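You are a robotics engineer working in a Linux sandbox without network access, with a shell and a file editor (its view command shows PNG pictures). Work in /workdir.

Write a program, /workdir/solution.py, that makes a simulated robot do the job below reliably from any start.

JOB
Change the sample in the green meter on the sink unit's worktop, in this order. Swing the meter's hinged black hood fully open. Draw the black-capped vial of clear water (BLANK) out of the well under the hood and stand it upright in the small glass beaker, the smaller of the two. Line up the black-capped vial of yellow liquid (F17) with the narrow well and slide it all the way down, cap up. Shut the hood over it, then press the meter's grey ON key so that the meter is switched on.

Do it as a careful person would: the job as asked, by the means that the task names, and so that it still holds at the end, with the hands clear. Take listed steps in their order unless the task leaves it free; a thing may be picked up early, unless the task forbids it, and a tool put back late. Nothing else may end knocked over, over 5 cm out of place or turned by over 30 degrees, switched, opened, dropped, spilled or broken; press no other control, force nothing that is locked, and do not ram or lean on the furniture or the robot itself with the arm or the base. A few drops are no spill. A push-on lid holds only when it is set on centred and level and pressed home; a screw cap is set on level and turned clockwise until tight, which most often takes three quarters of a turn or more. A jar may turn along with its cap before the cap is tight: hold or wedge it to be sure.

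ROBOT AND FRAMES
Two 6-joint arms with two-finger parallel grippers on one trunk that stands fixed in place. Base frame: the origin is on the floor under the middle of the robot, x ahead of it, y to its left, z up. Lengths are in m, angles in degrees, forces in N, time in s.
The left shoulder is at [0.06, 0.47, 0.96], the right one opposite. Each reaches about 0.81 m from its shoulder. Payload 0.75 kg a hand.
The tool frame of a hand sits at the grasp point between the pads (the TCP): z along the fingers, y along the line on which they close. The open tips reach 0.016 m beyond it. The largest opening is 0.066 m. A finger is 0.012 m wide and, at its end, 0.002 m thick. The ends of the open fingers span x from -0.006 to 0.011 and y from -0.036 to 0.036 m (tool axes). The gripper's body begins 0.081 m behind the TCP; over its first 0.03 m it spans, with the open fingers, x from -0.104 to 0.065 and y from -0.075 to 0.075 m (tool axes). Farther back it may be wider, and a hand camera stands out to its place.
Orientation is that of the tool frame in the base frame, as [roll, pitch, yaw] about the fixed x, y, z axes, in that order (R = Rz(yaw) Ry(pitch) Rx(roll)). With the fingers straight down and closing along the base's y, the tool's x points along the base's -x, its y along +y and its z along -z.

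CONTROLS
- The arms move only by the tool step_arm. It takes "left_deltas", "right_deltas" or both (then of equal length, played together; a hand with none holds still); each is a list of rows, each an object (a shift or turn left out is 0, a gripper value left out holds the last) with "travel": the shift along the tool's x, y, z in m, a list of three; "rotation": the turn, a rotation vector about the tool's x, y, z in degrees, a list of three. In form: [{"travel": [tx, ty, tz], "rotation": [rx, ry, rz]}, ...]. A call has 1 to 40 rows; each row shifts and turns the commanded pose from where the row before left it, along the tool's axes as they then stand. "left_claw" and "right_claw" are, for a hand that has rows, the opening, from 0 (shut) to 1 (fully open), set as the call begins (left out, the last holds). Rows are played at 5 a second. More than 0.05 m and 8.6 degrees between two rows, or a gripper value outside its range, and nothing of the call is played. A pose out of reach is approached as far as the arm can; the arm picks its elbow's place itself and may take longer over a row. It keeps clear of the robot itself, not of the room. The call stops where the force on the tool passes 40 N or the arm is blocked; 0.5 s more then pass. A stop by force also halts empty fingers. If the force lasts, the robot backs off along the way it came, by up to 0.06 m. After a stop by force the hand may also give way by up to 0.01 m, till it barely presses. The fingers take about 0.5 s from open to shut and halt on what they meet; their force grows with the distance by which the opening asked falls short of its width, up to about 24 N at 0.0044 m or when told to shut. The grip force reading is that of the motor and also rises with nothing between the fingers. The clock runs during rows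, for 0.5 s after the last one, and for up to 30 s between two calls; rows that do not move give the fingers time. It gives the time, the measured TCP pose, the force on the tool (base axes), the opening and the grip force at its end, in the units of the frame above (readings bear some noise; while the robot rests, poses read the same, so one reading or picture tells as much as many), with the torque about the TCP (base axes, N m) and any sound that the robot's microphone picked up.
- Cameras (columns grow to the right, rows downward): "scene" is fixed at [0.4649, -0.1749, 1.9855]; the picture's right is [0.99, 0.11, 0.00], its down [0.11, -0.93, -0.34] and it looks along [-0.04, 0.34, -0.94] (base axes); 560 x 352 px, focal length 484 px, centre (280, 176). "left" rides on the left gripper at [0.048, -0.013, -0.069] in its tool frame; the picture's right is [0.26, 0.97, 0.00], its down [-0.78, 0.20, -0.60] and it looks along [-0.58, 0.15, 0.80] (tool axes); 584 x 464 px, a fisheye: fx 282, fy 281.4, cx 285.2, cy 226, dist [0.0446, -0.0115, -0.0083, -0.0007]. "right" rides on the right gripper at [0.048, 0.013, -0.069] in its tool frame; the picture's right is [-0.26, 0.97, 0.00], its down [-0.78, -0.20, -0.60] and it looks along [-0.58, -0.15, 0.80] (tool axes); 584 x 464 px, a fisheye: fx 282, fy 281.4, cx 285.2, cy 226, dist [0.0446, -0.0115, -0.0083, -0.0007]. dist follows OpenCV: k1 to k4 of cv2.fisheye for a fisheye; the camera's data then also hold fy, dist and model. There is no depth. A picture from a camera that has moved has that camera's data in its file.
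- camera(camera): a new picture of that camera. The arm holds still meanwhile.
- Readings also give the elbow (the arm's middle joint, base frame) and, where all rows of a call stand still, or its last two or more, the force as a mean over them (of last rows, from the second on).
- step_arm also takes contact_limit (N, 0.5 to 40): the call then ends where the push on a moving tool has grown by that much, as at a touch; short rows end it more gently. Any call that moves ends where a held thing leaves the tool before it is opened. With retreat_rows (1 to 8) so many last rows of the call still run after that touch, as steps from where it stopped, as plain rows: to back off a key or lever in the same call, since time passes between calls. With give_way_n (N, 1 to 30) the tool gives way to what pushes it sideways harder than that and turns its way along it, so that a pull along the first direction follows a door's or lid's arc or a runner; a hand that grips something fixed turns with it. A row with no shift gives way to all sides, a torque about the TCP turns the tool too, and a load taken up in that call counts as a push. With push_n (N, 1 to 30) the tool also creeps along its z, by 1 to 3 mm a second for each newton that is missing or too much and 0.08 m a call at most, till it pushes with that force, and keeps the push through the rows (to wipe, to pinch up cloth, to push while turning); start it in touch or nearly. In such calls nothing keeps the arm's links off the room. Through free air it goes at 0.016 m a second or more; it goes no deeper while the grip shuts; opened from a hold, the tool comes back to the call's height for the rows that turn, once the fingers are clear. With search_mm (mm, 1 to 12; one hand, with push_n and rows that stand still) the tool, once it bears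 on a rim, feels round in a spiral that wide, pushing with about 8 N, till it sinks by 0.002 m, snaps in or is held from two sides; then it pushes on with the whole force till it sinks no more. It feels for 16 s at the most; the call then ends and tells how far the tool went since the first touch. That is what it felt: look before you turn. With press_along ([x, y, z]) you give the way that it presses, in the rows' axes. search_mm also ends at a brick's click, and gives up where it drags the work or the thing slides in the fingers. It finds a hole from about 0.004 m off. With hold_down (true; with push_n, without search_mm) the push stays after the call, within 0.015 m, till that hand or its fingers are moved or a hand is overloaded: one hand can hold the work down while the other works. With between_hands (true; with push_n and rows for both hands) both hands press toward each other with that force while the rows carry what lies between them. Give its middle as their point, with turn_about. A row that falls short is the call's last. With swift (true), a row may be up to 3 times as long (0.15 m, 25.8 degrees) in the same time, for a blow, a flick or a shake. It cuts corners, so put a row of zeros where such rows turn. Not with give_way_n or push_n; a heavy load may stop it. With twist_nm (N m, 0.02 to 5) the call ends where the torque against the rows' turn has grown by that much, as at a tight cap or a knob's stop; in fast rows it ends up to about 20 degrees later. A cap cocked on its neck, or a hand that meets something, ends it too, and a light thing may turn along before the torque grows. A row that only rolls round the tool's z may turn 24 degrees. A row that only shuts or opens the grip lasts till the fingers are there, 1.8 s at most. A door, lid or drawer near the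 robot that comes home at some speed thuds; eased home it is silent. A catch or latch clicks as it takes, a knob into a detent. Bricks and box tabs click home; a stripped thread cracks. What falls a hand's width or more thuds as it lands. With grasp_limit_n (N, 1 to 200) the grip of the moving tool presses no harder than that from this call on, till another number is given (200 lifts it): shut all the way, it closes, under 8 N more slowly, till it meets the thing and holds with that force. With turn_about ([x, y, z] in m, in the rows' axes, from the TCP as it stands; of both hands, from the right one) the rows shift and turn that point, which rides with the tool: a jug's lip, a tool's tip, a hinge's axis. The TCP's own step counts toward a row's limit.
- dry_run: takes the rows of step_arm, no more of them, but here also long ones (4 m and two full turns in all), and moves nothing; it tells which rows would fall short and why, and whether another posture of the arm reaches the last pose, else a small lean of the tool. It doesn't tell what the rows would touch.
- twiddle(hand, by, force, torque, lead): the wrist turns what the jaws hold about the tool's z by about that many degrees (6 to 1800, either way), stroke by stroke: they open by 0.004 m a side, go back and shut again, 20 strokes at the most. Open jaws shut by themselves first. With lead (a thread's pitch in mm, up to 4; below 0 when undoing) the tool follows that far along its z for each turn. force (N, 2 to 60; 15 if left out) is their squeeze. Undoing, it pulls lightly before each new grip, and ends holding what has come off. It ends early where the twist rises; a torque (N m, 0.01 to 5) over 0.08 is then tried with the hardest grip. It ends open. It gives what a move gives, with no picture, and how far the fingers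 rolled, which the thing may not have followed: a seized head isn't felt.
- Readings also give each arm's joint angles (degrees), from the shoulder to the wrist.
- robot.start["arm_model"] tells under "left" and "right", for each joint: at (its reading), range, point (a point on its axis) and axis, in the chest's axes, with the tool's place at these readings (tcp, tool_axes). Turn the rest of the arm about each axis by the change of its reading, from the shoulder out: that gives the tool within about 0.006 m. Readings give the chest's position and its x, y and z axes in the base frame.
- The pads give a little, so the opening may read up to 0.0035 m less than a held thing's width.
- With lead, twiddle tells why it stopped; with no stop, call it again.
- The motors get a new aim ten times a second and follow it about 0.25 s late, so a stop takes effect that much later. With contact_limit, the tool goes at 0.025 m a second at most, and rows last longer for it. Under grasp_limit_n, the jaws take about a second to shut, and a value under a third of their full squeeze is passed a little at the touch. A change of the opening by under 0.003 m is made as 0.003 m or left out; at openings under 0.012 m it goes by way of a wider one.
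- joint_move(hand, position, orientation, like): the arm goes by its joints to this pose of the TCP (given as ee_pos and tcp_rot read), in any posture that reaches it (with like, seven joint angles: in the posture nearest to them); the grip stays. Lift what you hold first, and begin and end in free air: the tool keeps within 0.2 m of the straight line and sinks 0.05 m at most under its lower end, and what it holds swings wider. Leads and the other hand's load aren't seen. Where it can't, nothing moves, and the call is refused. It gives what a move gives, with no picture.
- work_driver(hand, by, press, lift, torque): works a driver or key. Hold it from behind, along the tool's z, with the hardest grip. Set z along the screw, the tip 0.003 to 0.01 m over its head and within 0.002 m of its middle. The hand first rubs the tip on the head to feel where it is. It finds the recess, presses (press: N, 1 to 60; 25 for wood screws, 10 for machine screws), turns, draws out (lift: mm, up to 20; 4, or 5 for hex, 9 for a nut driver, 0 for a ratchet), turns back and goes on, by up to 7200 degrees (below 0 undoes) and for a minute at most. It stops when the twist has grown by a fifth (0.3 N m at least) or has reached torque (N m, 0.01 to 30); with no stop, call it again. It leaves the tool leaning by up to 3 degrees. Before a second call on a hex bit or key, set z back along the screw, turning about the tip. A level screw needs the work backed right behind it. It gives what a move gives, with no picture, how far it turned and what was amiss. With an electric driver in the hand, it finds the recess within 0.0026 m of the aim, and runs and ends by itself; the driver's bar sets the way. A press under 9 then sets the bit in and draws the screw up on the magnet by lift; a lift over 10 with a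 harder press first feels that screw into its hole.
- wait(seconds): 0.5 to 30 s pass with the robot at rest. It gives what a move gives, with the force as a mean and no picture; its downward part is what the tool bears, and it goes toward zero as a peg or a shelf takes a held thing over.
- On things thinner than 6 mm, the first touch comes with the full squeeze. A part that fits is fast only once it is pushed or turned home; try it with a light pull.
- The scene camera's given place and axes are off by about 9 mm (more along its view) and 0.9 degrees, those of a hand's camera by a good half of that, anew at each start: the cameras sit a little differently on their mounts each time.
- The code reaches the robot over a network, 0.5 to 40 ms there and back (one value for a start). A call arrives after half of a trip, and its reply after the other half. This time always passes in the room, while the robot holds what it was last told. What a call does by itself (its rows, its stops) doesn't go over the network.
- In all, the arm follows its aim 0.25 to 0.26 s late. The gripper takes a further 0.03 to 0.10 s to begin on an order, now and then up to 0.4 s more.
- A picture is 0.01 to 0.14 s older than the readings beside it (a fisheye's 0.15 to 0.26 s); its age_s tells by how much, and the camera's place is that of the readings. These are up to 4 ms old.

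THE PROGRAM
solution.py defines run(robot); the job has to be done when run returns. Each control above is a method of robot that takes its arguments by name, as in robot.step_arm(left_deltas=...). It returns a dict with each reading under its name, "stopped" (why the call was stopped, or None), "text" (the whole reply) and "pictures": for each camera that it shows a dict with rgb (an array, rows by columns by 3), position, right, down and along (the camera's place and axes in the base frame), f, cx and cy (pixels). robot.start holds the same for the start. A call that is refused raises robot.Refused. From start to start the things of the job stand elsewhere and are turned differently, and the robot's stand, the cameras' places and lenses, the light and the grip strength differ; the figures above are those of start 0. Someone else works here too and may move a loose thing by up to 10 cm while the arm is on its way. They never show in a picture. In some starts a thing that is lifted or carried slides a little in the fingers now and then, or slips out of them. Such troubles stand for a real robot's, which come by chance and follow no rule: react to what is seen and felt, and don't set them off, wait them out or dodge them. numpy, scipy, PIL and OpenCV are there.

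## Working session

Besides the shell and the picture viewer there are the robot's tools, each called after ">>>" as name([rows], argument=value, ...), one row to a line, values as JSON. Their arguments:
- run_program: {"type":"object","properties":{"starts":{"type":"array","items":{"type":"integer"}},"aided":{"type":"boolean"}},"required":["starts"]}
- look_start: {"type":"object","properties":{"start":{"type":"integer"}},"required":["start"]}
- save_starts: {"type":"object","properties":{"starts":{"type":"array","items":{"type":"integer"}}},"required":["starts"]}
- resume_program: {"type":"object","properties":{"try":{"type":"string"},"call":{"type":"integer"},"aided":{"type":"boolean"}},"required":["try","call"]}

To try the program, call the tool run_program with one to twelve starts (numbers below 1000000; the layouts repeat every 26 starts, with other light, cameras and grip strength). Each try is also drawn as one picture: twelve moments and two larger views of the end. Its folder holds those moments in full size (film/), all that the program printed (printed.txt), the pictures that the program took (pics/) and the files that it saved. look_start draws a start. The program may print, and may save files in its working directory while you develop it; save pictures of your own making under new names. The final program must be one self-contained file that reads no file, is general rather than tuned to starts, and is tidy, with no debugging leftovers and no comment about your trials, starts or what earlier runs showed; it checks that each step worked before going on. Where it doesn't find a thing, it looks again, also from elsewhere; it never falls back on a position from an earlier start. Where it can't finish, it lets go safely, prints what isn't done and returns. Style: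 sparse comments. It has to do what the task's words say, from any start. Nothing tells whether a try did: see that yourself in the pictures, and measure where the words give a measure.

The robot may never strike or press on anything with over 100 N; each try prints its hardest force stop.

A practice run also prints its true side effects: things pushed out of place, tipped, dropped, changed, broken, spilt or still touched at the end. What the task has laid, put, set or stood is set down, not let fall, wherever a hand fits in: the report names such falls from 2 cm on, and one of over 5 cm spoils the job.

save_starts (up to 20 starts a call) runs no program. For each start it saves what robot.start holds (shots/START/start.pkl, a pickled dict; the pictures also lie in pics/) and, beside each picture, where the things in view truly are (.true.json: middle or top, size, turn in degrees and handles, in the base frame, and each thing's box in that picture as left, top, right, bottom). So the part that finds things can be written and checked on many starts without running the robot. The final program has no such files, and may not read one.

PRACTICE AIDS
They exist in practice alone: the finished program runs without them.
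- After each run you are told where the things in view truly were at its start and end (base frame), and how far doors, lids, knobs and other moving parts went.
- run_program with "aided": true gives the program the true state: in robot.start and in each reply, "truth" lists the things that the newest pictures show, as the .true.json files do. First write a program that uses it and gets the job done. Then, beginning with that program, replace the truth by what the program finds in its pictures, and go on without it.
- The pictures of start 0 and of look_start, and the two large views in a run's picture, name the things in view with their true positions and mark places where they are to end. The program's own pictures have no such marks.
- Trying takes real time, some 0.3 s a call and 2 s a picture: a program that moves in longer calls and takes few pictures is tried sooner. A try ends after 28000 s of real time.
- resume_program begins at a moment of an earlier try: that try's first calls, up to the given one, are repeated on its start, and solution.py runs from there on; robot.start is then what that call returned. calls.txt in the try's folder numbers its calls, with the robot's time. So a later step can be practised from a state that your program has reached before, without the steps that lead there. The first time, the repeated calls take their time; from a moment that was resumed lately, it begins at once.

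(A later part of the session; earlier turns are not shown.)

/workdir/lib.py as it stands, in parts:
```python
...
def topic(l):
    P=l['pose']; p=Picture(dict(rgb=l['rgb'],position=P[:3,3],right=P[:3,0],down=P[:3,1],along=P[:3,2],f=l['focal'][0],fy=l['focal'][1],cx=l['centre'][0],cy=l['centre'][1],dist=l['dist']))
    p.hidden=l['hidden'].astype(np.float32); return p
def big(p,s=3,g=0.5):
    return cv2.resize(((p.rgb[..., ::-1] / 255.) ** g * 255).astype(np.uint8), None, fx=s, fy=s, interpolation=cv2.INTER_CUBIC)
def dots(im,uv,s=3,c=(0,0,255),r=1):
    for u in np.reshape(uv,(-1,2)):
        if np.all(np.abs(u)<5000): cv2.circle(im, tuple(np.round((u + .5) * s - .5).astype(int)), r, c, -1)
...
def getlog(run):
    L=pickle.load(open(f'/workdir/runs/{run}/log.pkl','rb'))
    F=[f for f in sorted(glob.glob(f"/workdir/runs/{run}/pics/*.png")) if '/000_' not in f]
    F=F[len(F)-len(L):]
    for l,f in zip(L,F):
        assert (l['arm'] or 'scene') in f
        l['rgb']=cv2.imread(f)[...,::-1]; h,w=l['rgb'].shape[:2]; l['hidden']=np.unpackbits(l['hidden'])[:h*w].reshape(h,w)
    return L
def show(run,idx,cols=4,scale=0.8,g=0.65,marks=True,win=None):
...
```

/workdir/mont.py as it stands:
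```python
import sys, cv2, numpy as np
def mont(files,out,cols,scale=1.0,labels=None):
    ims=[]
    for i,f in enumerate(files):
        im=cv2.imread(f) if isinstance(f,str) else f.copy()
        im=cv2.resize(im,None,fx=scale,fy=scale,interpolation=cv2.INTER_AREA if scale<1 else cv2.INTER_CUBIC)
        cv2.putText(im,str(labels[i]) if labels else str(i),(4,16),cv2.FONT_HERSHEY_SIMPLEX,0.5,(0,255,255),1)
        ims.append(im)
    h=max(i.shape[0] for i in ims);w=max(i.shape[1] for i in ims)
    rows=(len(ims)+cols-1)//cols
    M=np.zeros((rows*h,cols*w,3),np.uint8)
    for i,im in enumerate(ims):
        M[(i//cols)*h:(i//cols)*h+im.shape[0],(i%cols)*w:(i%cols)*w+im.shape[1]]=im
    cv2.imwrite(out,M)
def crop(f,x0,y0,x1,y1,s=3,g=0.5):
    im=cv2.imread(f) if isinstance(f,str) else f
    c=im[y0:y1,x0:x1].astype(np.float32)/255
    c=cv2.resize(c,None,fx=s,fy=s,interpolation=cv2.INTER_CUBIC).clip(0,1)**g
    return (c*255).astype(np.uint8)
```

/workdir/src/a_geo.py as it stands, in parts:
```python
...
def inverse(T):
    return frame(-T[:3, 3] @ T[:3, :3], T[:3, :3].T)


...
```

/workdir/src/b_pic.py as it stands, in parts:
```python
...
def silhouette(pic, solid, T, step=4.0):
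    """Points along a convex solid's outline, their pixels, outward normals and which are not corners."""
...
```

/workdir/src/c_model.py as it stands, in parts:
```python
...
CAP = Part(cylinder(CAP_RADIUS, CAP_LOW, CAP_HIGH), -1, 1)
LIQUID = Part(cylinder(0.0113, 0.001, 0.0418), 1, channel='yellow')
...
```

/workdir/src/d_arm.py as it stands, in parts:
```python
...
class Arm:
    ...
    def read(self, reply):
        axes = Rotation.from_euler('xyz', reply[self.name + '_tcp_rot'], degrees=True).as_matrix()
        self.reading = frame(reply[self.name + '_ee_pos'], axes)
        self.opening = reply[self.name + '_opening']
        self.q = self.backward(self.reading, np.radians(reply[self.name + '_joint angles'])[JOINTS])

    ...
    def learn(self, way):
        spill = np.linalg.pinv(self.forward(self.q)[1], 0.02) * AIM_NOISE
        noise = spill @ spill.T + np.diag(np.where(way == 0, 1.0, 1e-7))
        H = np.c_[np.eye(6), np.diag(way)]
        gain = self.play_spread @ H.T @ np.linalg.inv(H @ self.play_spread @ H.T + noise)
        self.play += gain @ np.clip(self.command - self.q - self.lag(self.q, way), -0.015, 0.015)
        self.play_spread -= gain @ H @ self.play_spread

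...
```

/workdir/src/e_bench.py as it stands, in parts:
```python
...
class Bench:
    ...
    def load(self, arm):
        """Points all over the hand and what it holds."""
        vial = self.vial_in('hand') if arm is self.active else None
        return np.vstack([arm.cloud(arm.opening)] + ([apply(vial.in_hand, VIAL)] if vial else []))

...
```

```bash
cd /workdir && grep -n "put (right" runs/017_start120/notes.txt | head -3; awk '/put \(right/{c++} c>=1' runs/017_start120/notes.txt | grep -v "^ *true" | cut -c1-170 | head -60
```

```text
245:  > put (right, the BLANK vial, (beaker, None))  #75
296:  > put (right, the BLANK vial, (beaker, None))  #84
354:  > put (right, the BLANK vial, (beaker, None))  #93
  > put (right, the BLANK vial, (beaker, None))  #75
    mv r 11 [ 575.3  -42.2 1075.9] miss [ 0.59 -0.4  -1.98 -0.05  0.26  0.09] F [-22.3, -17.2, -8.6] op 0.0253 
      pic 31 right
      fit pic31 [42] [42] 1.00 x [-0.5  -0.18  0.16 -8.09  3.13 -0.  ] err [0.6  0.13 0.17 6.99 8.53 0.  ]
    in_hand [ 3.6  0.1 68.7] 49.0
      fit pic31 [11] [16] 0.69 x [ 1.83  1.72 -0.22  0.   -0.   -0.  ] err [1.37 0.65 0.97 0.   0.   0.  ]
    confirm -> False small beaker worktop [573.8 -43.3 912.5]
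    > locate (right, the small beaker)  #77
      mv r 6 [ 481.5 -120.  1103.2] miss [ 0.41 -0.13 -3.39 -0.51  0.14 -0.07] F [13.6, 10.9, 2.6] op 0.0253 
        pic 32 right
        fit pic32 [38] [41] 0.93 x [-0.13 -0.    0.04 -3.5   1.97 -0.  ] err [0.7  0.14 0.2  8.02 9.68 0.  ]
      in_hand [ 3.7  0.1 68.6] 49.1
        fit pic32 [18, 18, 8, 6, 15, 0, 0] [52, 18, 8, 9, 18, 0, 0] 0.62 sur 0 x [-0.01  0.2  -0.43  0.27  0.04  0.16  0.  ] err [ 1.34  0.86  1.02  3.35  3.21  3.99 10. 
      track True meter [466.1  161.19 911.87   0.01] hood 99.7 dq [-0.77 -0.39 -0.07  2.35  0.69 -0.37] rest [-0.02  0.13 -0.24  0.03  0.03  0.02]
      see -> False small beaker worktop [573.8 -43.3 912.5]
      see -> False small beaker worktop [573.8 -43.3 912.5]
      mv r 4 [ 422.  -110.  1153.2] miss [-0.66 -0.26  0.69  0.02  0.07 -0.12] F [1.2, -0.1, -7.7] op 0.0253 
        pic 33 right
        fit pic33 [33] [41] 0.80 x [-0.05 -0.02  0.02 -0.34  0.45 -0.  ] err [ 0.7   0.14  0.2   7.73 10.34  0.  ]
      in_hand [ 3.8  0.1 68.6] 49.1
        fit pic33 [37, 19, 19, 18, 30, 1, 0] [74, 19, 19, 20, 33, 7, 0] 0.72 sur 0 x [-0.05 -0.15 -0.4   0.36  1.72 -0.2   0.32] err [1.21 0.77 0.95 2.84 2.56 3.3  9.98]
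      track True meter [466.02 161.16 911.97  -0.01] hood 99.7 dq [-0.78 -0.41 -0.04  2.37  0.69 -0.35] rest [-0.06 -0.01 -0.48  0.03  0.09  0.  ]
      see -> False small beaker worktop [573.8 -43.3 912.5]
      see -> False small beaker worktop [573.8 -43.3 912.5]
      mv r 5 [ 480.4 -180.3 1153.2] miss [ 1.12 -1.12  0.11 -0.15 -0.14  0.09] F [-14.1, -8.4, -10.0] op 0.0253 
        pic 34 right
        fit pic34 [41] [41] 1.00 x [ 0.14  0.04 -0.03  1.6  -2.23 -0.  ] err [0.69 0.14 0.19 7.17 9.62 0.  ]
      in_hand [ 3.6  0.1 68.6] 49.0
        fit pic34 [20, 18, 0, 0, 25, 7, 0] [44, 18, 0, 0, 29, 11, 0] 0.69 sur 1 x [-0.3  -0.44 -0.41 -0.92  2.13  0.91 -1.2 ] err [1.43 0.96 1.08 2.65 2.95 3.48 9.73]
      track True meter [466.14 161.24 911.97   0.02] hood 99.7 dq [-0.81 -0.38 -0.08  2.4   0.73 -0.42] rest [-0.21 -0.27 -0.69 -0.01  0.17  0.04]
          fit pic34 [16] [31] 0.52 x [-0.91 -0.11  0.13  0.   -0.    0.  ] err [1.18 1.49 1.73 0.   0.   0.  ]
        confirm -> True small beaker worktop [573.9 -42.4 912.1]
      see -> True small beaker worktop [573.9 -42.4 912.1]
    !! put Again()
  > refresh ()  #83
    pic 35 None
        fit pic35 [45, 18, 20, 20, 23, 13, 7] [45, 18, 20, 20, 24, 19, 7] 0.95 sur 0 x [-0.74  0.15  0.04 -0.21 -0.72 -0.   -2.65] err [4.45 4.18 2.64 4.14 4.81 1.89 8.57
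      track True meter [466.16 161.25 911.97   0.02] hood 99.7
    see_meter -> True
        fit pic35 [21] [24] 0.88 x [ 0.18 -0.06  0.02 -0.   -0.   -0.  ] err [1.27 0.66 1.97 0.   0.   0.  ]
      confirm -> True small beaker worktop [575.1 -42.5 912. ]
    see -> True small beaker worktop [575.1 -42.5 912. ]
        fit pic35 [24] [24] 1.00 x [-0.32 -0.13 -0.12  0.   -0.    0.  ] err [1.13 0.57 1.98 0.   0.   0.  ]
      confirm -> True F17 vial worktop [498.4  10.8 911.8]
    see -> True F17 vial worktop [498.4  10.8 911.8]
  plan -> (right, 50, (beaker, None)) BLANK vial in_hand [ 3.6  0.1 68.6] 49.0
  > put (right, the BLANK vial, (beaker, None))  #84
    mv r 11 [ 575.8  -40.9 1075.3] miss [-0.94  0.54  0.63 -0.01 -0.21  0.03] F [-19.8, -16.2, -7.3] op 0.0253 
      pic 36 right
      fit pic36 [41] [41] 1.00 x [ 0.05 -0.03  0.01  0.25 -1.92 -0.  ] err [0.69 0.14 0.19 7.07 9.66 0.  ]
    in_hand [ 3.6  0.1 68.6] 48.9
      fit pic36 [6] [14] 0.43 x [ 2.08  1.33 -1.16 -0.   -0.   -0.  ] err [1.22 0.61 1.07 0.   0.   0.  ]
    confirm -> False small beaker worktop [573.9 -42.4 912.1]
    > locate (right, the small beaker)  #86
      mv r 6 [ 481.7 -119.2 1102.8] miss [-0.51  1.09 -0.57  0.22  0.1  -0.16] F [12.5, 11.2, 2.0] op 0.0253 
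        pic 37 right
        fit pic37 [39] [41] 0.95 x [-0.09  0.01  0.03 -2.83  0.34 -0.  ] err [0.69 0.14 0.2  7.41 9.7  0.  ]
      in_hand [ 3.7  0.1 68.6] 48.9
        fit pic37 [22, 18, 8, 6, 18, 2, 0] [55, 18, 8, 9, 21, 2, 0] 0.65 sur 0 x [ 0.42  0.14  0.15  1.27 -1.27 -1.02 -1.26] err [1.32 0.8  0.95 3.11 2.98 3.87 9.71]
      track True meter [466.11 161.2  912.01   0.02] hood 99.7 dq [-0.81 -0.39 -0.07  2.4   0.7  -0.41] rest [ 0.22  0.   -0.17  0.05  0.02 -0.03]
```

```bash
cd /workdir && python -c "
from lib import *
show('017_start120',[22,31,32,33,34,36],3,0.75)"
```

```text
(no output)
```

View /workdir/v/a.png

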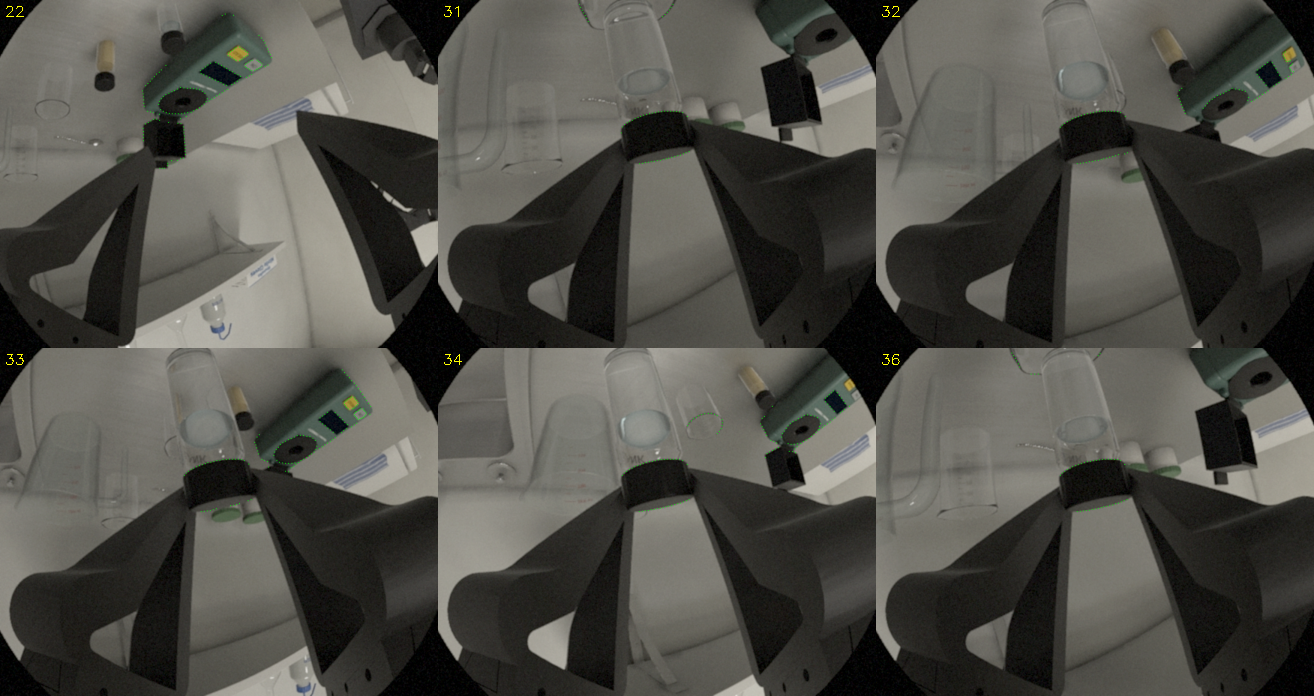

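```bash
cd /workdir && cat > st.py <<'E'
import sys,re,glob,numpy as np
for d in sorted(sum((glob.glob(f'runs/{p}*') for p in sys.argv[1:]),[])):
    L=open(d+'/notes.txt').read().split('\n'); out=[]; cur=None
    for l in L:
        m=re.match(r' *> pick \((\w)\w+, (\d+), the (\w)',l)
        if m: cur=[m[1]+m[2]+m[3],[]]; out.append(cur)
        m=re.match(r' *in_hand \[(.*)\] (.*)',l)
        if m and cur: cur[1].append([*map(float,m[1].split()),float(m[2])])
    s=' '.join('%s(z%.1f,%.1f,a%.1f)'%(n,v[0][2],np.ptp(np.array(v)[:,2]),np.ptp(np.array(v)[:,3])) if v else n+'(-)' for n,v in out)
    ex=[re.sub(r'\(.*','',l.strip()[3:]) for l in L if l.strip().startswith('!!')]
    tx={l.strip()[5:] for l in L if 'TEXT' in l}-{"['heard: click']"}
    print(d[5:],s,'| lead',sum('> lead_hood' in l for l in L),'press',sum('> press_key' in l for l in L),'| F',sum('-> False' in l and 'display' not in l or 'track False' in l for l in L),ex or '',tx or '')
E
python st.py 016 017
python - <<'E'
import pickle,glob,numpy as np
np.set_printoptions(precision=2,suppress=True,linewidth=200)
R=[]
for d in sorted(glob.glob('/workdir/runs/01[67]*')):
    L=pickle.load(open(d+'/learn.pkl','rb'))
    for arm in ('left','right'):
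        A=[l for l in L if l[0]==arm]
        if len(A)<15: continue
        q=np.array([l[1] for l in A]); e=np.degrees(np.array([l[2]-l[1] for l in A])); w=np.array([l[3] for l in A]); lev=np.array([l[4] for l in A]); lag=np.degrees([l[5] for l in A])
        s=d[-8:]+' '+arm[0]+' %d'%len(A)
        for j in (0,1,2):
            ok=w[:,j]!=0
            X=np.c_[np.ones(len(A)),lev[:,j],w[:,j],w[:,j]*np.abs(lev[:,j])][ok] if j else np.c_[np.ones(len(A)),w[:,j]][ok]
            c=np.linalg.lstsq(X,e[ok,j],rcond=None)[0]
            s+=' | %s r%.2f now %.2f'%(c,np.std(e[ok,j]-X@c),np.sqrt(np.mean((e-lag)[ok,j]**2)))
        print(s)
E
```

```text
016_start125 l35B(z69.7,0.2,a0.4) r35B(z67.6,0.3,a0.5) r40F(z67.1,0.3,a0.2) l35F(z67.6,1.1,a1.2) | lead 2 press 1 | F 13 ['put Again'] 
017_start106 l40B(z68.0,1.0,a2.0) r35F(z66.0,0.3,a0.4) l35F(z67.6,0.3,a0.4) | lead 2 press 1 | F 6  {"['heard: thud']"}
017_start110 l45B(z69.0,0.0,a0.0) r35B(z67.9,0.7,a1.3) r45F(z67.9,0.9,a1.2) l45F(z67.3,0.1,a0.2) | lead 2 press 1 | F 6  {"['heard: thud']"}
017_start119 l35B(z69.2,0.7,a1.6) r35B(z69.2,0.1,a0.3) l35F(z69.2,0.4,a0.6) | lead 2 press 1 | F 3  {"['heard: thud']"}
017_start120 l30B(z70.2,0.4,a0.6) r50B(z68.8,0.8,a0.4) | lead 1 press 0 | F 126 ['put Again', 'put Again', 'put Again', 'put Again', 'put Again', 'put Again', 'put Again', 'put Again', 'put Again', 'put Again', 'put Again', 'put Again', 'put Again', 'put Again', 'put Again', 'put Again', 'put Again', 'put Again', 'put Again', 'put Again', 'put Again', 'bring Trouble'] 
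017_start127 l30B(z68.3,0.2,a0.5) r30B(z69.2,0.3,a0.5) l35F(z67.7,0.1,a0.4) | lead 2 press 2 | F 7 ['press_key Again'] {"['heard: thud']"}
017_start132 l40B(z69.4,0.1,a0.3) r40F(z69.0,0.2,a0.4) l35F(z68.9,0.1,a0.4) | lead 2 press 1 | F 0  {"['heard: thud']"}
017_start135 l45B(z68.7,0.2,a0.3) r50F(-) r30F(z67.3,0.4,a0.3) l40F(z69.9,0.0,a0.4) | lead 2 press 1 | F 4 ['pick Again'] {"['heard: thud']"}
017_start138 l40B(z66.8,0.2,a0.7) l40F(z69.1,3.2,a6.0) | lead 2 press 1 | F 4 ['put Again'] {"['heard: thud']"}
start125 l 59 | [-0.03  0.18] r0.25 now 0.28 | [ 0.6   3.8  -0.18  2.3 ] r0.24 now 0.38 | [ 1.01  3.29  0.89 -1.42] r0.38 now 0.40
start125 r 28 | [-0.05  0.19] r0.14 now 0.17 | [1.07 4.34 0.72 0.64] r0.12 now 0.26 | [-0.02  1.05  3.08 -6.59] r0.23 now 0.30
start106 l 52 | [0.01 0.1 ] r0.13 now 0.15 | [ 0.38  2.94 -0.19  2.23] r0.16 now 0.24 | [-0.22  0.54  0.01  1.26] r0.28 now 0.33
start110 l 49 | [-0.03  0.2 ] r0.11 now 0.13 | [-0.02  2.49 -0.08  2.19] r0.21 now 0.37 | [0.37 1.81 0.42 0.14] r0.33 now 0.37
start110 r 24 | [-0.08  0.13] r0.09 now 0.12 | [ 0.68  3.59 -0.21  2.61] r0.15 now 0.36 | [ 0.04  1.28 -0.83  3.06] r0.27 now 0.34
start119 l 50 | [0.03 0.13] r0.09 now 0.09 | [ 0.39  2.93 -0.21  2.29] r0.12 now 0.26 | [-1.05 -1.21  0.76 -0.8 ] r0.25 now 0.29
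start119 r 15 | [-0.    0.16] r0.08 now 0.09 | [0.59 3.6  0.08 1.94] r0.11 now 0.32 | [-1.54 -2.43  3.57 -7.87] r0.30 now 0.44
start120 l 22 | [-0.06  0.15] r0.09 now 0.09 | [0.37 3.   0.2  1.71] r0.26 now 0.43 | [-1.25 -2.71  1.08 -1.9 ] r0.28 now 0.29
start120 r 93 | [-0.07  0.11] r0.08 now 0.10 | [ 0.68  3.59 -0.12  2.18] r0.14 now 0.20 | [-1.86 -3.08 -2.47  6.73] r0.26 now 0.28
start127 l 50 | [-0.    0.12] r0.15 now 0.16 | [ 0.33  3.04 -0.18  2.33] r0.15 now 0.23 | [-0.72 -0.7   1.07 -1.71] r0.25 now 0.32
start132 l 47 | [-0.11  0.15] r0.17 now 0.17 | [ 0.24  2.97 -0.07  1.9 ] r0.18 now 0.30 | [-0.09  0.74  0.38 -0.02] r0.26 now 0.32
start132 r 15 | [-0.02  0.11] r0.09 now 0.14 | [2.62 7.36 1.03 0.38] r0.19 now 0.50 | [ 1.98  6.    1.24 -1.91] r0.23 now 0.31
start135 l 46 | [-0.02  0.12] r0.15 now 0.16 | [0.46 3.25 0.65 0.8 ] r0.22 now 0.29 | [-0.85 -0.95  1.2  -1.83] r0.39 now 0.40
start135 r 17 | [0.03 0.17] r0.12 now 0.15 | [0.67 3.85 0.52 1.13] r0.15 now 0.25 | [ 1.01  3.65  2.01 -4.  ] r0.18 now 0.23
start138 l 47 | [-0.05  0.13] r0.07 now 0.07 | [0.37 3.25 0.07 1.73] r0.16 now 0.23 | [-0.4  -0.13  0.14  0.62] r0.25 now 0.28
```

```bash
cd /workdir && for s in 106 110 119 127 132 135 138; do grep -B2 -A1 "thud" runs/017_start$s/notes.txt | cut -c1-110 | tail -2; done; echo; awk '/put \(left, the F17/{c++} c>=1' runs/017_start138/notes.txt | grep -v "^ *true\|^ *pic" | sed 's/ dq .*//' | cut -c1-150 | head -75
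```

```text
      TEXT ['heard: thud']
    mv l 2 [ 471.4   99.3 1008.1] miss [ 2.39 -0.96  4.25 -0.12 -0.81 -0.31] F [7.2, -9.3, 11.1] op 0.0358 
      TEXT ['heard: thud']
    mv l 2 [ 520.6  102.9 1008.9] miss [ 1.01 -0.23  1.31 -0.08 -0.2   0.26] F [-0.4, -1.1, 9.7] op 0.0369 
      TEXT ['heard: thud']
    mv l 2 [ 470.2  248.9 1008.6] miss [ 2.04 -0.74  3.68 -0.17 -0.67 -0.3 ] F [4.5, -4.2, 10.6] op 0.0357 
      TEXT ['heard: thud']
    mv l 2 [ 383.   154.3 1007.9] miss [ 0.95  0.35  2.95 -0.05 -0.34 -0.02] F [1.5, -2.0, 8.5] op 0.0358 
      TEXT ['heard: thud']
    mv l 2 [ 468.7   98.4 1008.5] miss [ 0.35 -0.87  3.23 -0.04 -0.53 -0.23] F [2.6, -2.1, 8.3] op 0.036 
      TEXT ['heard: thud']
    mv l 2 [ 426.    47.5 1008.5] miss [ 0.4  -0.27  2.12 -0.07 -0.52 -0.05] F [3.4, -6.0, 11.0] op 0.036 
      TEXT ['heard: thud']
    mv l 2 [ 475.3  184.  1009.6] miss [ 0.09 -1.36  2.88 -0.17 -0.26 -0.27] F [-1.8, -2.9, 10.0] op 0.036 

  > put (left, the F17 vial, (well, None))  #70
    mv l 9 [ 528.6  183.7 1056.5] miss [ 0.06  0.64 -1.76  0.33  0.13 -0.07] F [15.8, -9.4, 4.1] op 0.0254 
      fit pic29 [21, 34] [42, 75] 0.47 x [-0.63 -0.04  0.39  0.5  -6.54 -0.  ] err [0.47 0.14 0.3  2.53 4.63 0.  ]
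      fit pic29 [8, 36] [45, 73] 0.37 x [ -2.81   0.18   2.97   1.84 -56.83  -0.  ] err [0.68 0.24 0.49 4.03 6.58 0.  ]
      fit pic29 [2, 39] [42, 76] 0.35 x [-0.95 -0.37 -2.57  3.07 -0.65 -0.  ] err [0.63 0.25 0.3  4.33 8.27 0.  ]
      fit pic29 [8, 19] [52, 71] 0.22 x [ 0.2  -0.34 -0.21  0.31 39.18  0.  ] err [ 0.8   0.29  0.24  6.74 18.92  0.  ]
    in_hand [ 3.3  0.1 68.7] 39.6
      fit pic29 [50, 0, 0, 0, 43, 40, 8] [57, 0, 0, 0, 50, 50, 8] 0.85 sur 1 x [ 0.33 -0.38  0.32  3.97 -2.22 -2.37 -5.08] err [0.41 0.2  0.14 1.74 3.
    track True meter [476.06 184.58 911.07  -0.63] hood 99.7
    mv l 2 [ 529.1  183.6 1047.2] miss [ 0.57 -0.18  0.88  0.    0.15  0.23] F [1.6, -1.3, 6.1] op 0.0254 
      fit pic30 [21, 40] [42, 75] 0.52 x [-0.51 -0.1   0.34  0.36 -4.47 -0.  ] err [0.52 0.16 0.34 2.68 5.17 0.  ]
      fit pic30 [7, 44] [47, 73] 0.42 x [ -2.88   0.07   3.19  -0.99 -55.64  -0.  ] err [0.58 0.22 0.41 4.04 5.92 0.  ]
      fit pic30 [21, 43] [42, 75] 0.55 x [ -1.94  -0.31  -2.68   1.83 -18.46  -0.  ] err [0.48 0.16 0.31 2.7  4.7  0.  ]
      fit pic30 [8, 24] [53, 71] 0.26 x [-0.86 -0.04 -0.38 -5.28  7.79  0.  ] err [ 0.94  0.3   0.24  6.94 22.53  0.  ]
    in_hand [ 5.2  0.4 67.3] 38.6
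      fit pic30 [57, 0, 0, 0, 48, 48, 8] [65, 0, 0, 0, 55, 51, 8] 0.90 sur 0 x [ 0.03  0.   -0.32 -0.39 -0.61  0.25 -4.92] err [0.3  0.15 0.11 1.37 2.
    track True meter [476.15 184.54 911.13  -0.63] hood 99.7
    mv l 2 [ 531.2  182.7 1043.9] miss [-0.47 -0.57 -0.15 -0.14  0.04 -0.18] F [-12.0, 7.8, -5.1] op 0.0254 
      fit pic31 [21, 48] [42, 76] 0.58 x [-0.79 -0.23  0.56  2.35 -7.08 -0.  ] err [0.37 0.14 0.24 2.7  3.75 0.  ]
      fit pic31 [9, 48] [47, 73] 0.47 x [ -2.72  -0.24   3.23   4.38 -52.38   0.  ] err [0.32 0.17 0.2  3.45 3.97 0.  ]
      fit pic31 [21, 49] [42, 76] 0.59 x [-0.81 -0.24 -3.42  2.37 -7.33 -0.  ] err [0.36 0.14 0.24 2.69 3.72 0.  ]
      fit pic31 [3, 27] [55, 65] 0.25 x [-0.85 -0.13 -1.15  0.12 -8.55  0.  ] err [ 0.93  0.28  0.26  6.88 22.39  0.  ]
    in_hand [ 6.   0.7 66.6] 38.1
      fit pic31 [63, 0, 0, 0, 51, 54, 7] [69, 0, 0, 0, 59, 55, 9] 0.91 sur 0 x [-0.1   0.21 -0.36 -0.23  0.7  -0.08 -9.52] err [0.22 0.12 0.08 1.21 1.
    track True meter [476.51 184.26 910.92  -0.62] hood 99.7
    mv l 4 [ 532.4  182.2 1033.1] miss [ 0.04 -0.77  5.76 -0.58 -0.64  0.2 ] F [1.2, -0.9, 10.6] op 0.0254 
      fit pic32 [19, 51] [44, 77] 0.58 x [-1.01 -0.22  0.67  1.51 11.7  -0.  ] err [0.41 0.14 0.28 2.81 4.3  0.  ]
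      fit pic32 [13, 52] [49, 75] 0.52 x [ -2.53  -0.28   2.83   5.91 -31.54   0.  ] err [0.32 0.16 0.22 3.26 3.9  0.  ]
      fit pic32 [20, 52] [44, 77] 0.60 x [-1.21 -0.24 -3.18  1.49  9.47 -0.  ] err [0.39 0.14 0.27 2.82 4.09 0.  ]
      fit pic32 [2, 17] [54, 60] 0.17 x [ -0.62  -0.2   -0.2    8.33 -44.57   0.  ] err [ 1.17  0.28  0.39  5.76 18.05  0.  ]
    in_hand [ 7.2  0.9 65.9] 38.7
    mv l 4 [ 533.5  181.8 1028.3] miss [ 1.74 -2.1  11.09 -1.14 -1.29  0.22] F [7.1, -6.1, 15.6] op 0.0254 
      fit pic33 [21, 53] [42, 80] 0.61 x [-0.23 -0.02  0.13  6.58 73.36 -0.  ] err [0.34 0.14 0.23 2.74 3.85 0.  ]
      fit pic33 [9, 54] [49, 78] 0.50 x [-2.99 -0.31  2.53 14.75 11.12  0.  ] err [0.31 0.16 0.21 3.38 4.03 0.  ]
      fit pic33 [20, 56] [42, 81] 0.62 x [-0.76 -0.09 -3.5   7.12 67.82 -0.  ] err [0.43 0.15 0.3  2.84 4.8  0.  ]
      fit pic33 [3, 26] [51, 73] 0.23 x [ 0.02 -0.15  0.9  15.01  0.9   0.  ] err [0.65 0.25 0.33 5.1  8.7  0.  ]
    in_hand [ 8.1  1.  65.9] 42.6
    mv l 3 [ 533.8  181.8 1050.2] miss [ 0.47 -0.02  0.21 -0.22  0.03  0.16] F [16.6, -10.6, 2.1] op 0.0254 
    !! put Again()
  > refresh ()  #81
        fit pic34 [25, 3, 20, 0, 6, 12, 0] [25, 3, 20, 0, 7, 15, 0] 0.94 sur 0 x [ 0.73  0.47 -0.16 -0.44  0.72  0.19 -0.52] err [7.69 4.37 2.21 4.28 
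      track True meter [476.35 184.04 910.92  -0.65] hood 99.7
    see_meter -> True
        fit pic34 [21] [24] 0.88 x [-0.06 -0.   -0.06 -0.    0.    0.  ] err [0.81 0.71 1.99 0.   0.   0.  ]
      confirm -> True small beaker worktop [352.9 -56.7 910.9]
    see -> True small beaker worktop [352.9 -56.7 910.9]
  plan -> (left, 40, (well, None)) F17 vial in_hand [ 8.1  1.  65.9] 42.6
  > put (left, the F17 vial, (well, None))  #82
    mv l 2 [ 533.6  181.6 1053.2] miss [ 0.19  0.52  0.62  0.17 -0.1  -0.09] F [5.4, -2.3, -4.4] op 0.0254 
      fit pic35 [21, 53] [43, 80] 0.60 x [ 1.02  0.15 -0.62  1.23 10.39 -0.  ] err [0.38 0.14 0.22 2.64 4.22 0.  ]
      fit pic35 [1, 56] [47, 79] 0.45 x [ -1.92  -0.22   2.97   7.77 -45.26   0.  ] err [0.46 0.18 0.24 3.62 6.12 0.  ]
      fit pic35 [9, 39] [38, 84] 0.39 x [-1.19 -0.28 -0.27 -5.42 19.86  0.  ] err [ 0.85  0.29  0.12  5.8  15.24  0.  ]
      fit pic35 [6, 28] [52, 71] 0.28 x [ 0.02  0.22  0.44 -2.6   2.74  0.  ] err [0.42 0.22 0.2  4.79 9.82 0.  ]
    in_hand [ 7.1  0.8 66.6] 43.2
      fit pic35 [47, 0, 0, 0, 39, 49, 4] [55, 0, 0, 0, 45, 53, 8] 0.86 sur 0 x [-0.17 -0.35  0.24  0.66 -0.73 -0.2   2.11] err [0.31 0.15 0.14 1.35 2.
    track True meter [476.36 184.05 910.94  -0.66] hood 99.7
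    mv l 3 [ 532.6  182.1 1044.9] miss [ 0.2  -0.09 -0.12 -0.28 -0.08  0.28] F [17.0, -9.7, 2.3] op 0.0254 
      fit pic36 [20, 52] [43, 80] 0.59 x [ 0.8   0.17 -0.49 -1.29  8.82 -0.  ] err [0.39 0.15 0.22 2.76 4.02 0.  ]
      fit pic36 [0, 58] [47, 78] 0.46 x [ -2.41  -0.34   3.54   6.97 -46.95   0.  ] err [0.6  0.23 0.24 4.28 8.66 0.  ]
      fit pic36 [1, 48] [40, 82] 0.40 x [-0.26 -0.06 -1.84 -2.67 18.14  0.  ] err [ 0.66  0.28  0.28  5.33 10.15  0.  ]
      fit pic36 [7, 28] [50, 70] 0.29 x [ 0.58  0.25  1.08 -8.09 27.35  0.  ] err [0.39 0.24 0.19 5.65 8.56 0.  ]
    in_hand [ 6.3  0.7 67.2] 43.7
      fit pic36 [53, 0, 0, 0, 49, 53, 5] [60, 0, 0, 0, 53, 55, 8] 0.91 sur 0 x [ 0.19  0.23  0.34 -0.33  0.26 -0.19 -9.53] err [0.24 0.12 0.09 1.25 1.
    track True meter [476.37 183.97 910.87  -0.66] hood 99.7
    mv l 2 [ 531.8  182.3 1043.3] miss [ 0.54  0.14  0.49 -0.1   0.41  0.17] F [16.5, -9.3, 3.1] op 0.0254 
      fit pic37 [20, 48] [43, 79] 0.56 x [ 0.37  0.08 -0.2  -1.11  2.72 -0.  ] err [0.4  0.15 0.22 2.66 4.11 0.  ]
      fit pic37 [2, 44] [47, 78] 0.37 x [ -2.     0.03   3.1    1.01 -46.46   0.  ] err [0.49 0.21 0.27 3.84 6.   0.  ]
      fit pic37 [19, 47] [43, 80] 0.54 x [-0.79 -0.07 -3.51 -0.27 -9.58 -0.  ] err [0.58 0.18 0.34 2.99 6.26 0.  ]
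      fit pic37 [7, 24] [49, 71] 0.26 x [ 0.86  0.21  1.44 -8.07 34.18  0.  ] err [0.39 0.25 0.2  5.78 7.86 0.  ]
    in_hand [ 5.9  0.6 67.4] 43.8
      fit pic37 [55, 0, 0, 0, 51, 54, 6] [64, 0, 0, 0, 55, 55, 8] 0.91 sur 0 x [-0.15 -0.07  0.01 -0.34  0.27 -0.09 -7.04] err [0.2  0.11 0.08 1.07 1.
    track True meter [476.32 183.94 910.85  -0.66] hood 99.7
    mv l 4 [ 531.3  182.4 1033.5] miss [-0.48 -0.13  1.88 -0.2  -0.07  0.13] F [6.7, -3.9, 5.8] op 0.0254 
      fit pic38 [21, 40] [42, 79] 0.50 x [ 0.82  0.07 -0.44 -0.91  4.21 -0.  ] err [0.39 0.15 0.21 2.79 3.87 0.  ]
      fit pic38 [4, 45] [48, 78] 0.39 x [ -2.07   0.19   3.16  -2.04 -50.63   0.  ] err [0.47 0.21 0.22 4.03 6.21 0.  ]
```

```bash
cd /workdir && grep -B12 "!! pick" runs/017_start135/notes.txt | cut -c1-170; grep -B9 "!! press" runs/017_start127/notes.txt | cut -c1-220
```

```text
        fit pic26 [29, 6] [31, 19] 0.70 x [-0.2   0.96 -0.76 -0.   -0.   -0.  ] err [0.47 0.4  0.93 0.   0.   0.  ]
      confirm -> True F17 vial worktop [ 457.7 -103.   909.5]
    see -> True F17 vial worktop [ 457.7 -103.   909.5]
  plan -> (right, 50, (well, None)) F17 vial worktop [ 457.7 -103.   909.5]
  > pick (right, 50, the F17 vial)  #66
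    grip (0.042,) 0.0422 0.0
    mv r 7 [ 452.3 -145.3 1019. ] miss [-0.53  0.51 -2.24 -0.79  0.34  0.02] F [-3.2, 0.2, 3.7] op 0.0422 
      true [('hood', [0.551, 0.049, 1.01], 98.6), ('vial', [0.387, -0.102, 0.948], 0), ('beaker', [0.384, -0.101, 0.946], 0), ('vial', [0.458, -0.1, 0.945], 0), ('meter',
    pic 27 right
      fit pic27 [18, 24] [37, 52] 0.47 x [-0.53  1.24  1.46  0.    0.    0.  ] err [0.15 0.64 0.37 0.   0.   0.  ]
    confirm -> False F17 vial worktop [ 457.7 -103.   909.5]
    mv r 2 [ 451.3 -152.9 1025.4] miss [ 1.79 -1.26 -1.11 -0.08 -0.06  0.23] F [12.5, 6.5, -3.4] op 0.0422 
    !! pick Again()
      true [('hood', [0.436, 0.15, 0.99], -0.0), ('vial', [0.324, -0.166, 0.948], 0), ('beaker', [0.321, -0.167, 0.946], 0), ('vial', [0.44, 0.15, 0.957], 0), ('meter', [0.386, 0.15, 0.936], 0)]
    pic 56 left
      fit pic56 [59, 17, 0, 19, 0, 0, 0] [72, 17, 0, 25, 0, 0, 0] 0.83 sur 3 x [ 0.19 -0.27  0.61  5.02  3.59  3.47  0.  ] err [ 0.25  0.21  0.36  2.44  2.47  1.86 10.  ]
    track True meter [383.7  154.83 909.43   0.29] hood 0.1 dq [ 0.7  -0.05  0.09 -2.97  1.75 -0.84] rest [ 0.35 -0.11  0.39  0.29  0.07  0.07]
    mv l 4 [301.3 173.5 996.1] miss [-0.24  0.04 -0.07  0.3   0.06 -0.1 ] F [0.2, -1.0, 6.1] op 0.0 
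      true [('hood', [0.436, 0.15, 0.99], -0.0), ('vial', [0.324, -0.166, 0.948], 0), ('beaker', [0.321, -0.167, 0.946], 0), ('vial', [0.44, 0.15, 0.957], 0), ('meter', [0.386, 0.15, 0.936], 0)]
    pic 57 left
      fit pic57 [31, 5, 0, 7, 0, 0, 0] [69, 6, 0, 11, 0, 0, 0] 0.50 sur 1 x [0.2  0.11 0.39 1.57 0.84 1.55 0.  ] err [ 0.22  0.21  0.52  2.65  2.5   2.09 10.  ]
    track False meter [383.7  154.83 909.43   0.29] hood 0.1 dq [ 0.7  -0.05  0.09 -2.97  1.75 -0.84] rest [ 0.33 -0.1   0.36  0.27  0.07  0.06]
    !! press_key Again()
```

```bash
cd /workdir && grep -n "in_hand" runs/017_start138/notes.txt | tail -22 | cut -c1-100; python -c "
from lib import *
L=getlog('017_start138'); ims=[]
for i in (27,29,30,31,33,39):
    l=L[i]; p=topic(l); im=big(p,3,0.5)
    dots(im,l['dots'][0],3,(0,255,0))
    if l['held']:
        V=l['tool']@l['in_hand']
        for part in (CAP,LIQUID): dots(im,silhouette(p,part.solid,inverse(p.pose)@V)[1],3,(0,0,255))
    ims.append(im[0:840,520:1250])
mont(ims,'v/a.png',3,0.6,[27,29,30,31,33,39])"
```

```text
119:    in_hand [ 0.7 -0.  66.8] 39.1
132:  plan -> (left, 40, (beaker, None)) BLANK vial in_hand [ 0.7 -0.  66.8] 39.1
138:    in_hand [ 0.5 -0.1 66.9] 38.9
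145:    in_hand [ 0.4 -0.2 67. ] 38.9
152:    in_hand [ 0.4 -0.2 67. ] 39.0
159:    in_hand [ 0.5 -0.1 67. ] 39.6
164:    in_hand [ 0.4 -0.2 67. ] 39.1
169:    in_hand [ 0.6 -0.1 66.9] 39.0
224:    in_hand [ 2.6  0.1 69.1] 40.0
236:  plan -> (left, 40, (well, None)) F17 vial in_hand [ 2.6  0.1 69.1] 40.0
245:    in_hand [ 3.3  0.1 68.7] 39.6
255:    in_hand [ 5.2  0.4 67.3] 38.6
265:    in_hand [ 6.   0.7 66.6] 38.1
275:    in_hand [ 7.2  0.9 65.9] 38.7
283:    in_hand [ 8.1  1.  65.9] 42.6
295:  plan -> (left, 40, (well, None)) F17 vial in_hand [ 8.1  1.  65.9] 42.6
304:    in_hand [ 7.1  0.8 66.6] 43.2
314:    in_hand [ 6.3  0.7 67.2] 43.7
324:    in_hand [ 5.9  0.6 67.4] 43.8
334:    in_hand [ 5.1  0.5 67.8] 44.1
342:    in_hand [ 5.1  0.5 67.8] 44.1
350:    in_hand [ 5.1  0.5 67.8] 44.1
```

View /workdir/v/a.png

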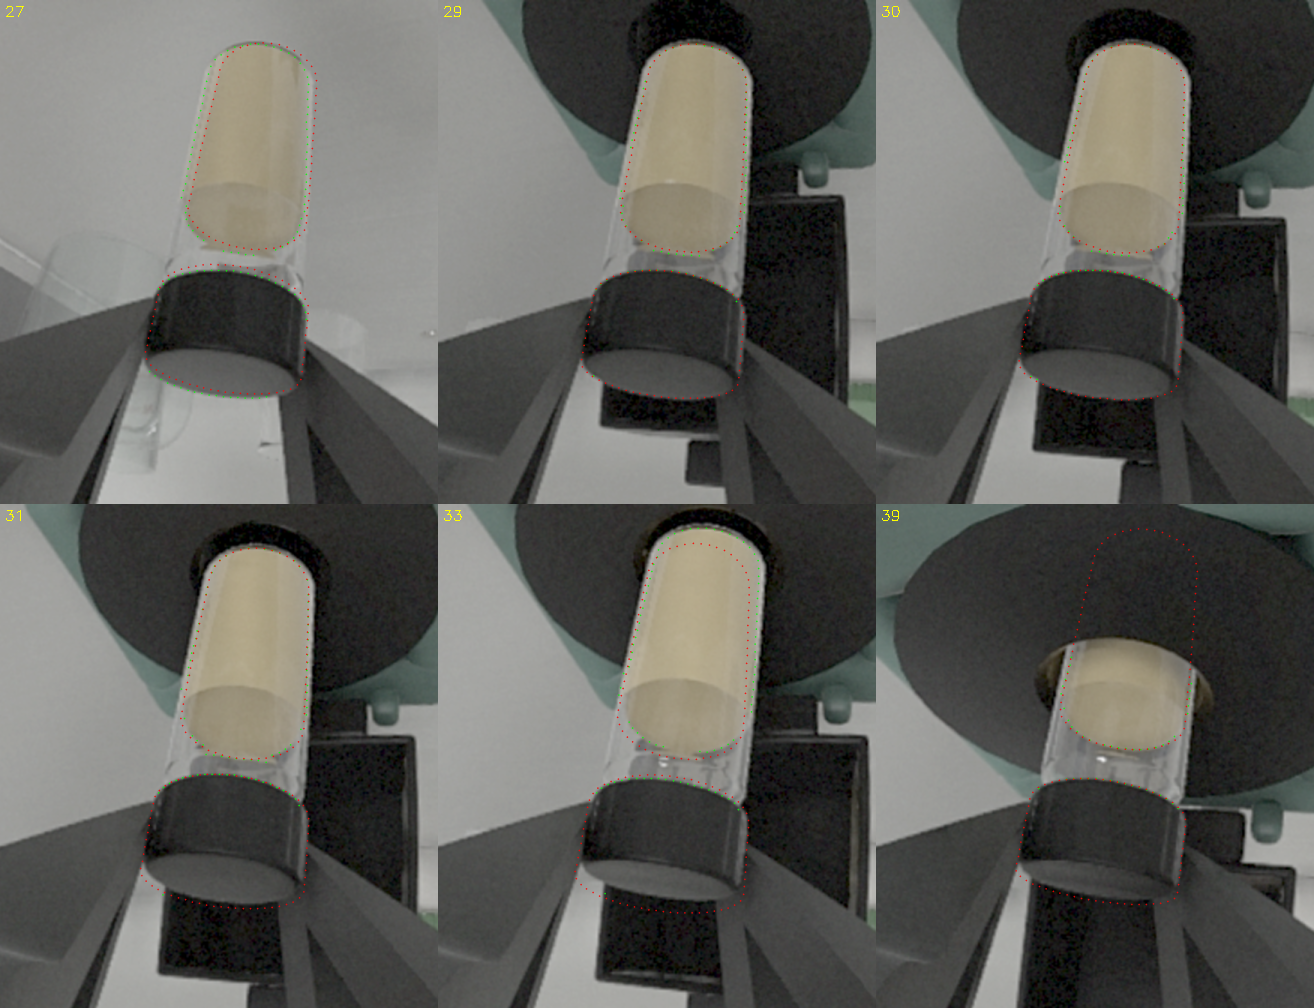

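```bash
cd /workdir && python -c "
from lib import *
ims=[]
for r,i in (('017_start135',27),('017_start127',57)):
    l=getlog(r)[i]; p=topic(l); im=big(p,2,0.6)
    for d in l['dots']: dots(im,d,2,(0,255,0))
    ims.append(im[:640,100:1100])
mont(ims,'v/a.png',2,0.65,[27,57])"
```

```text
(no output)
```

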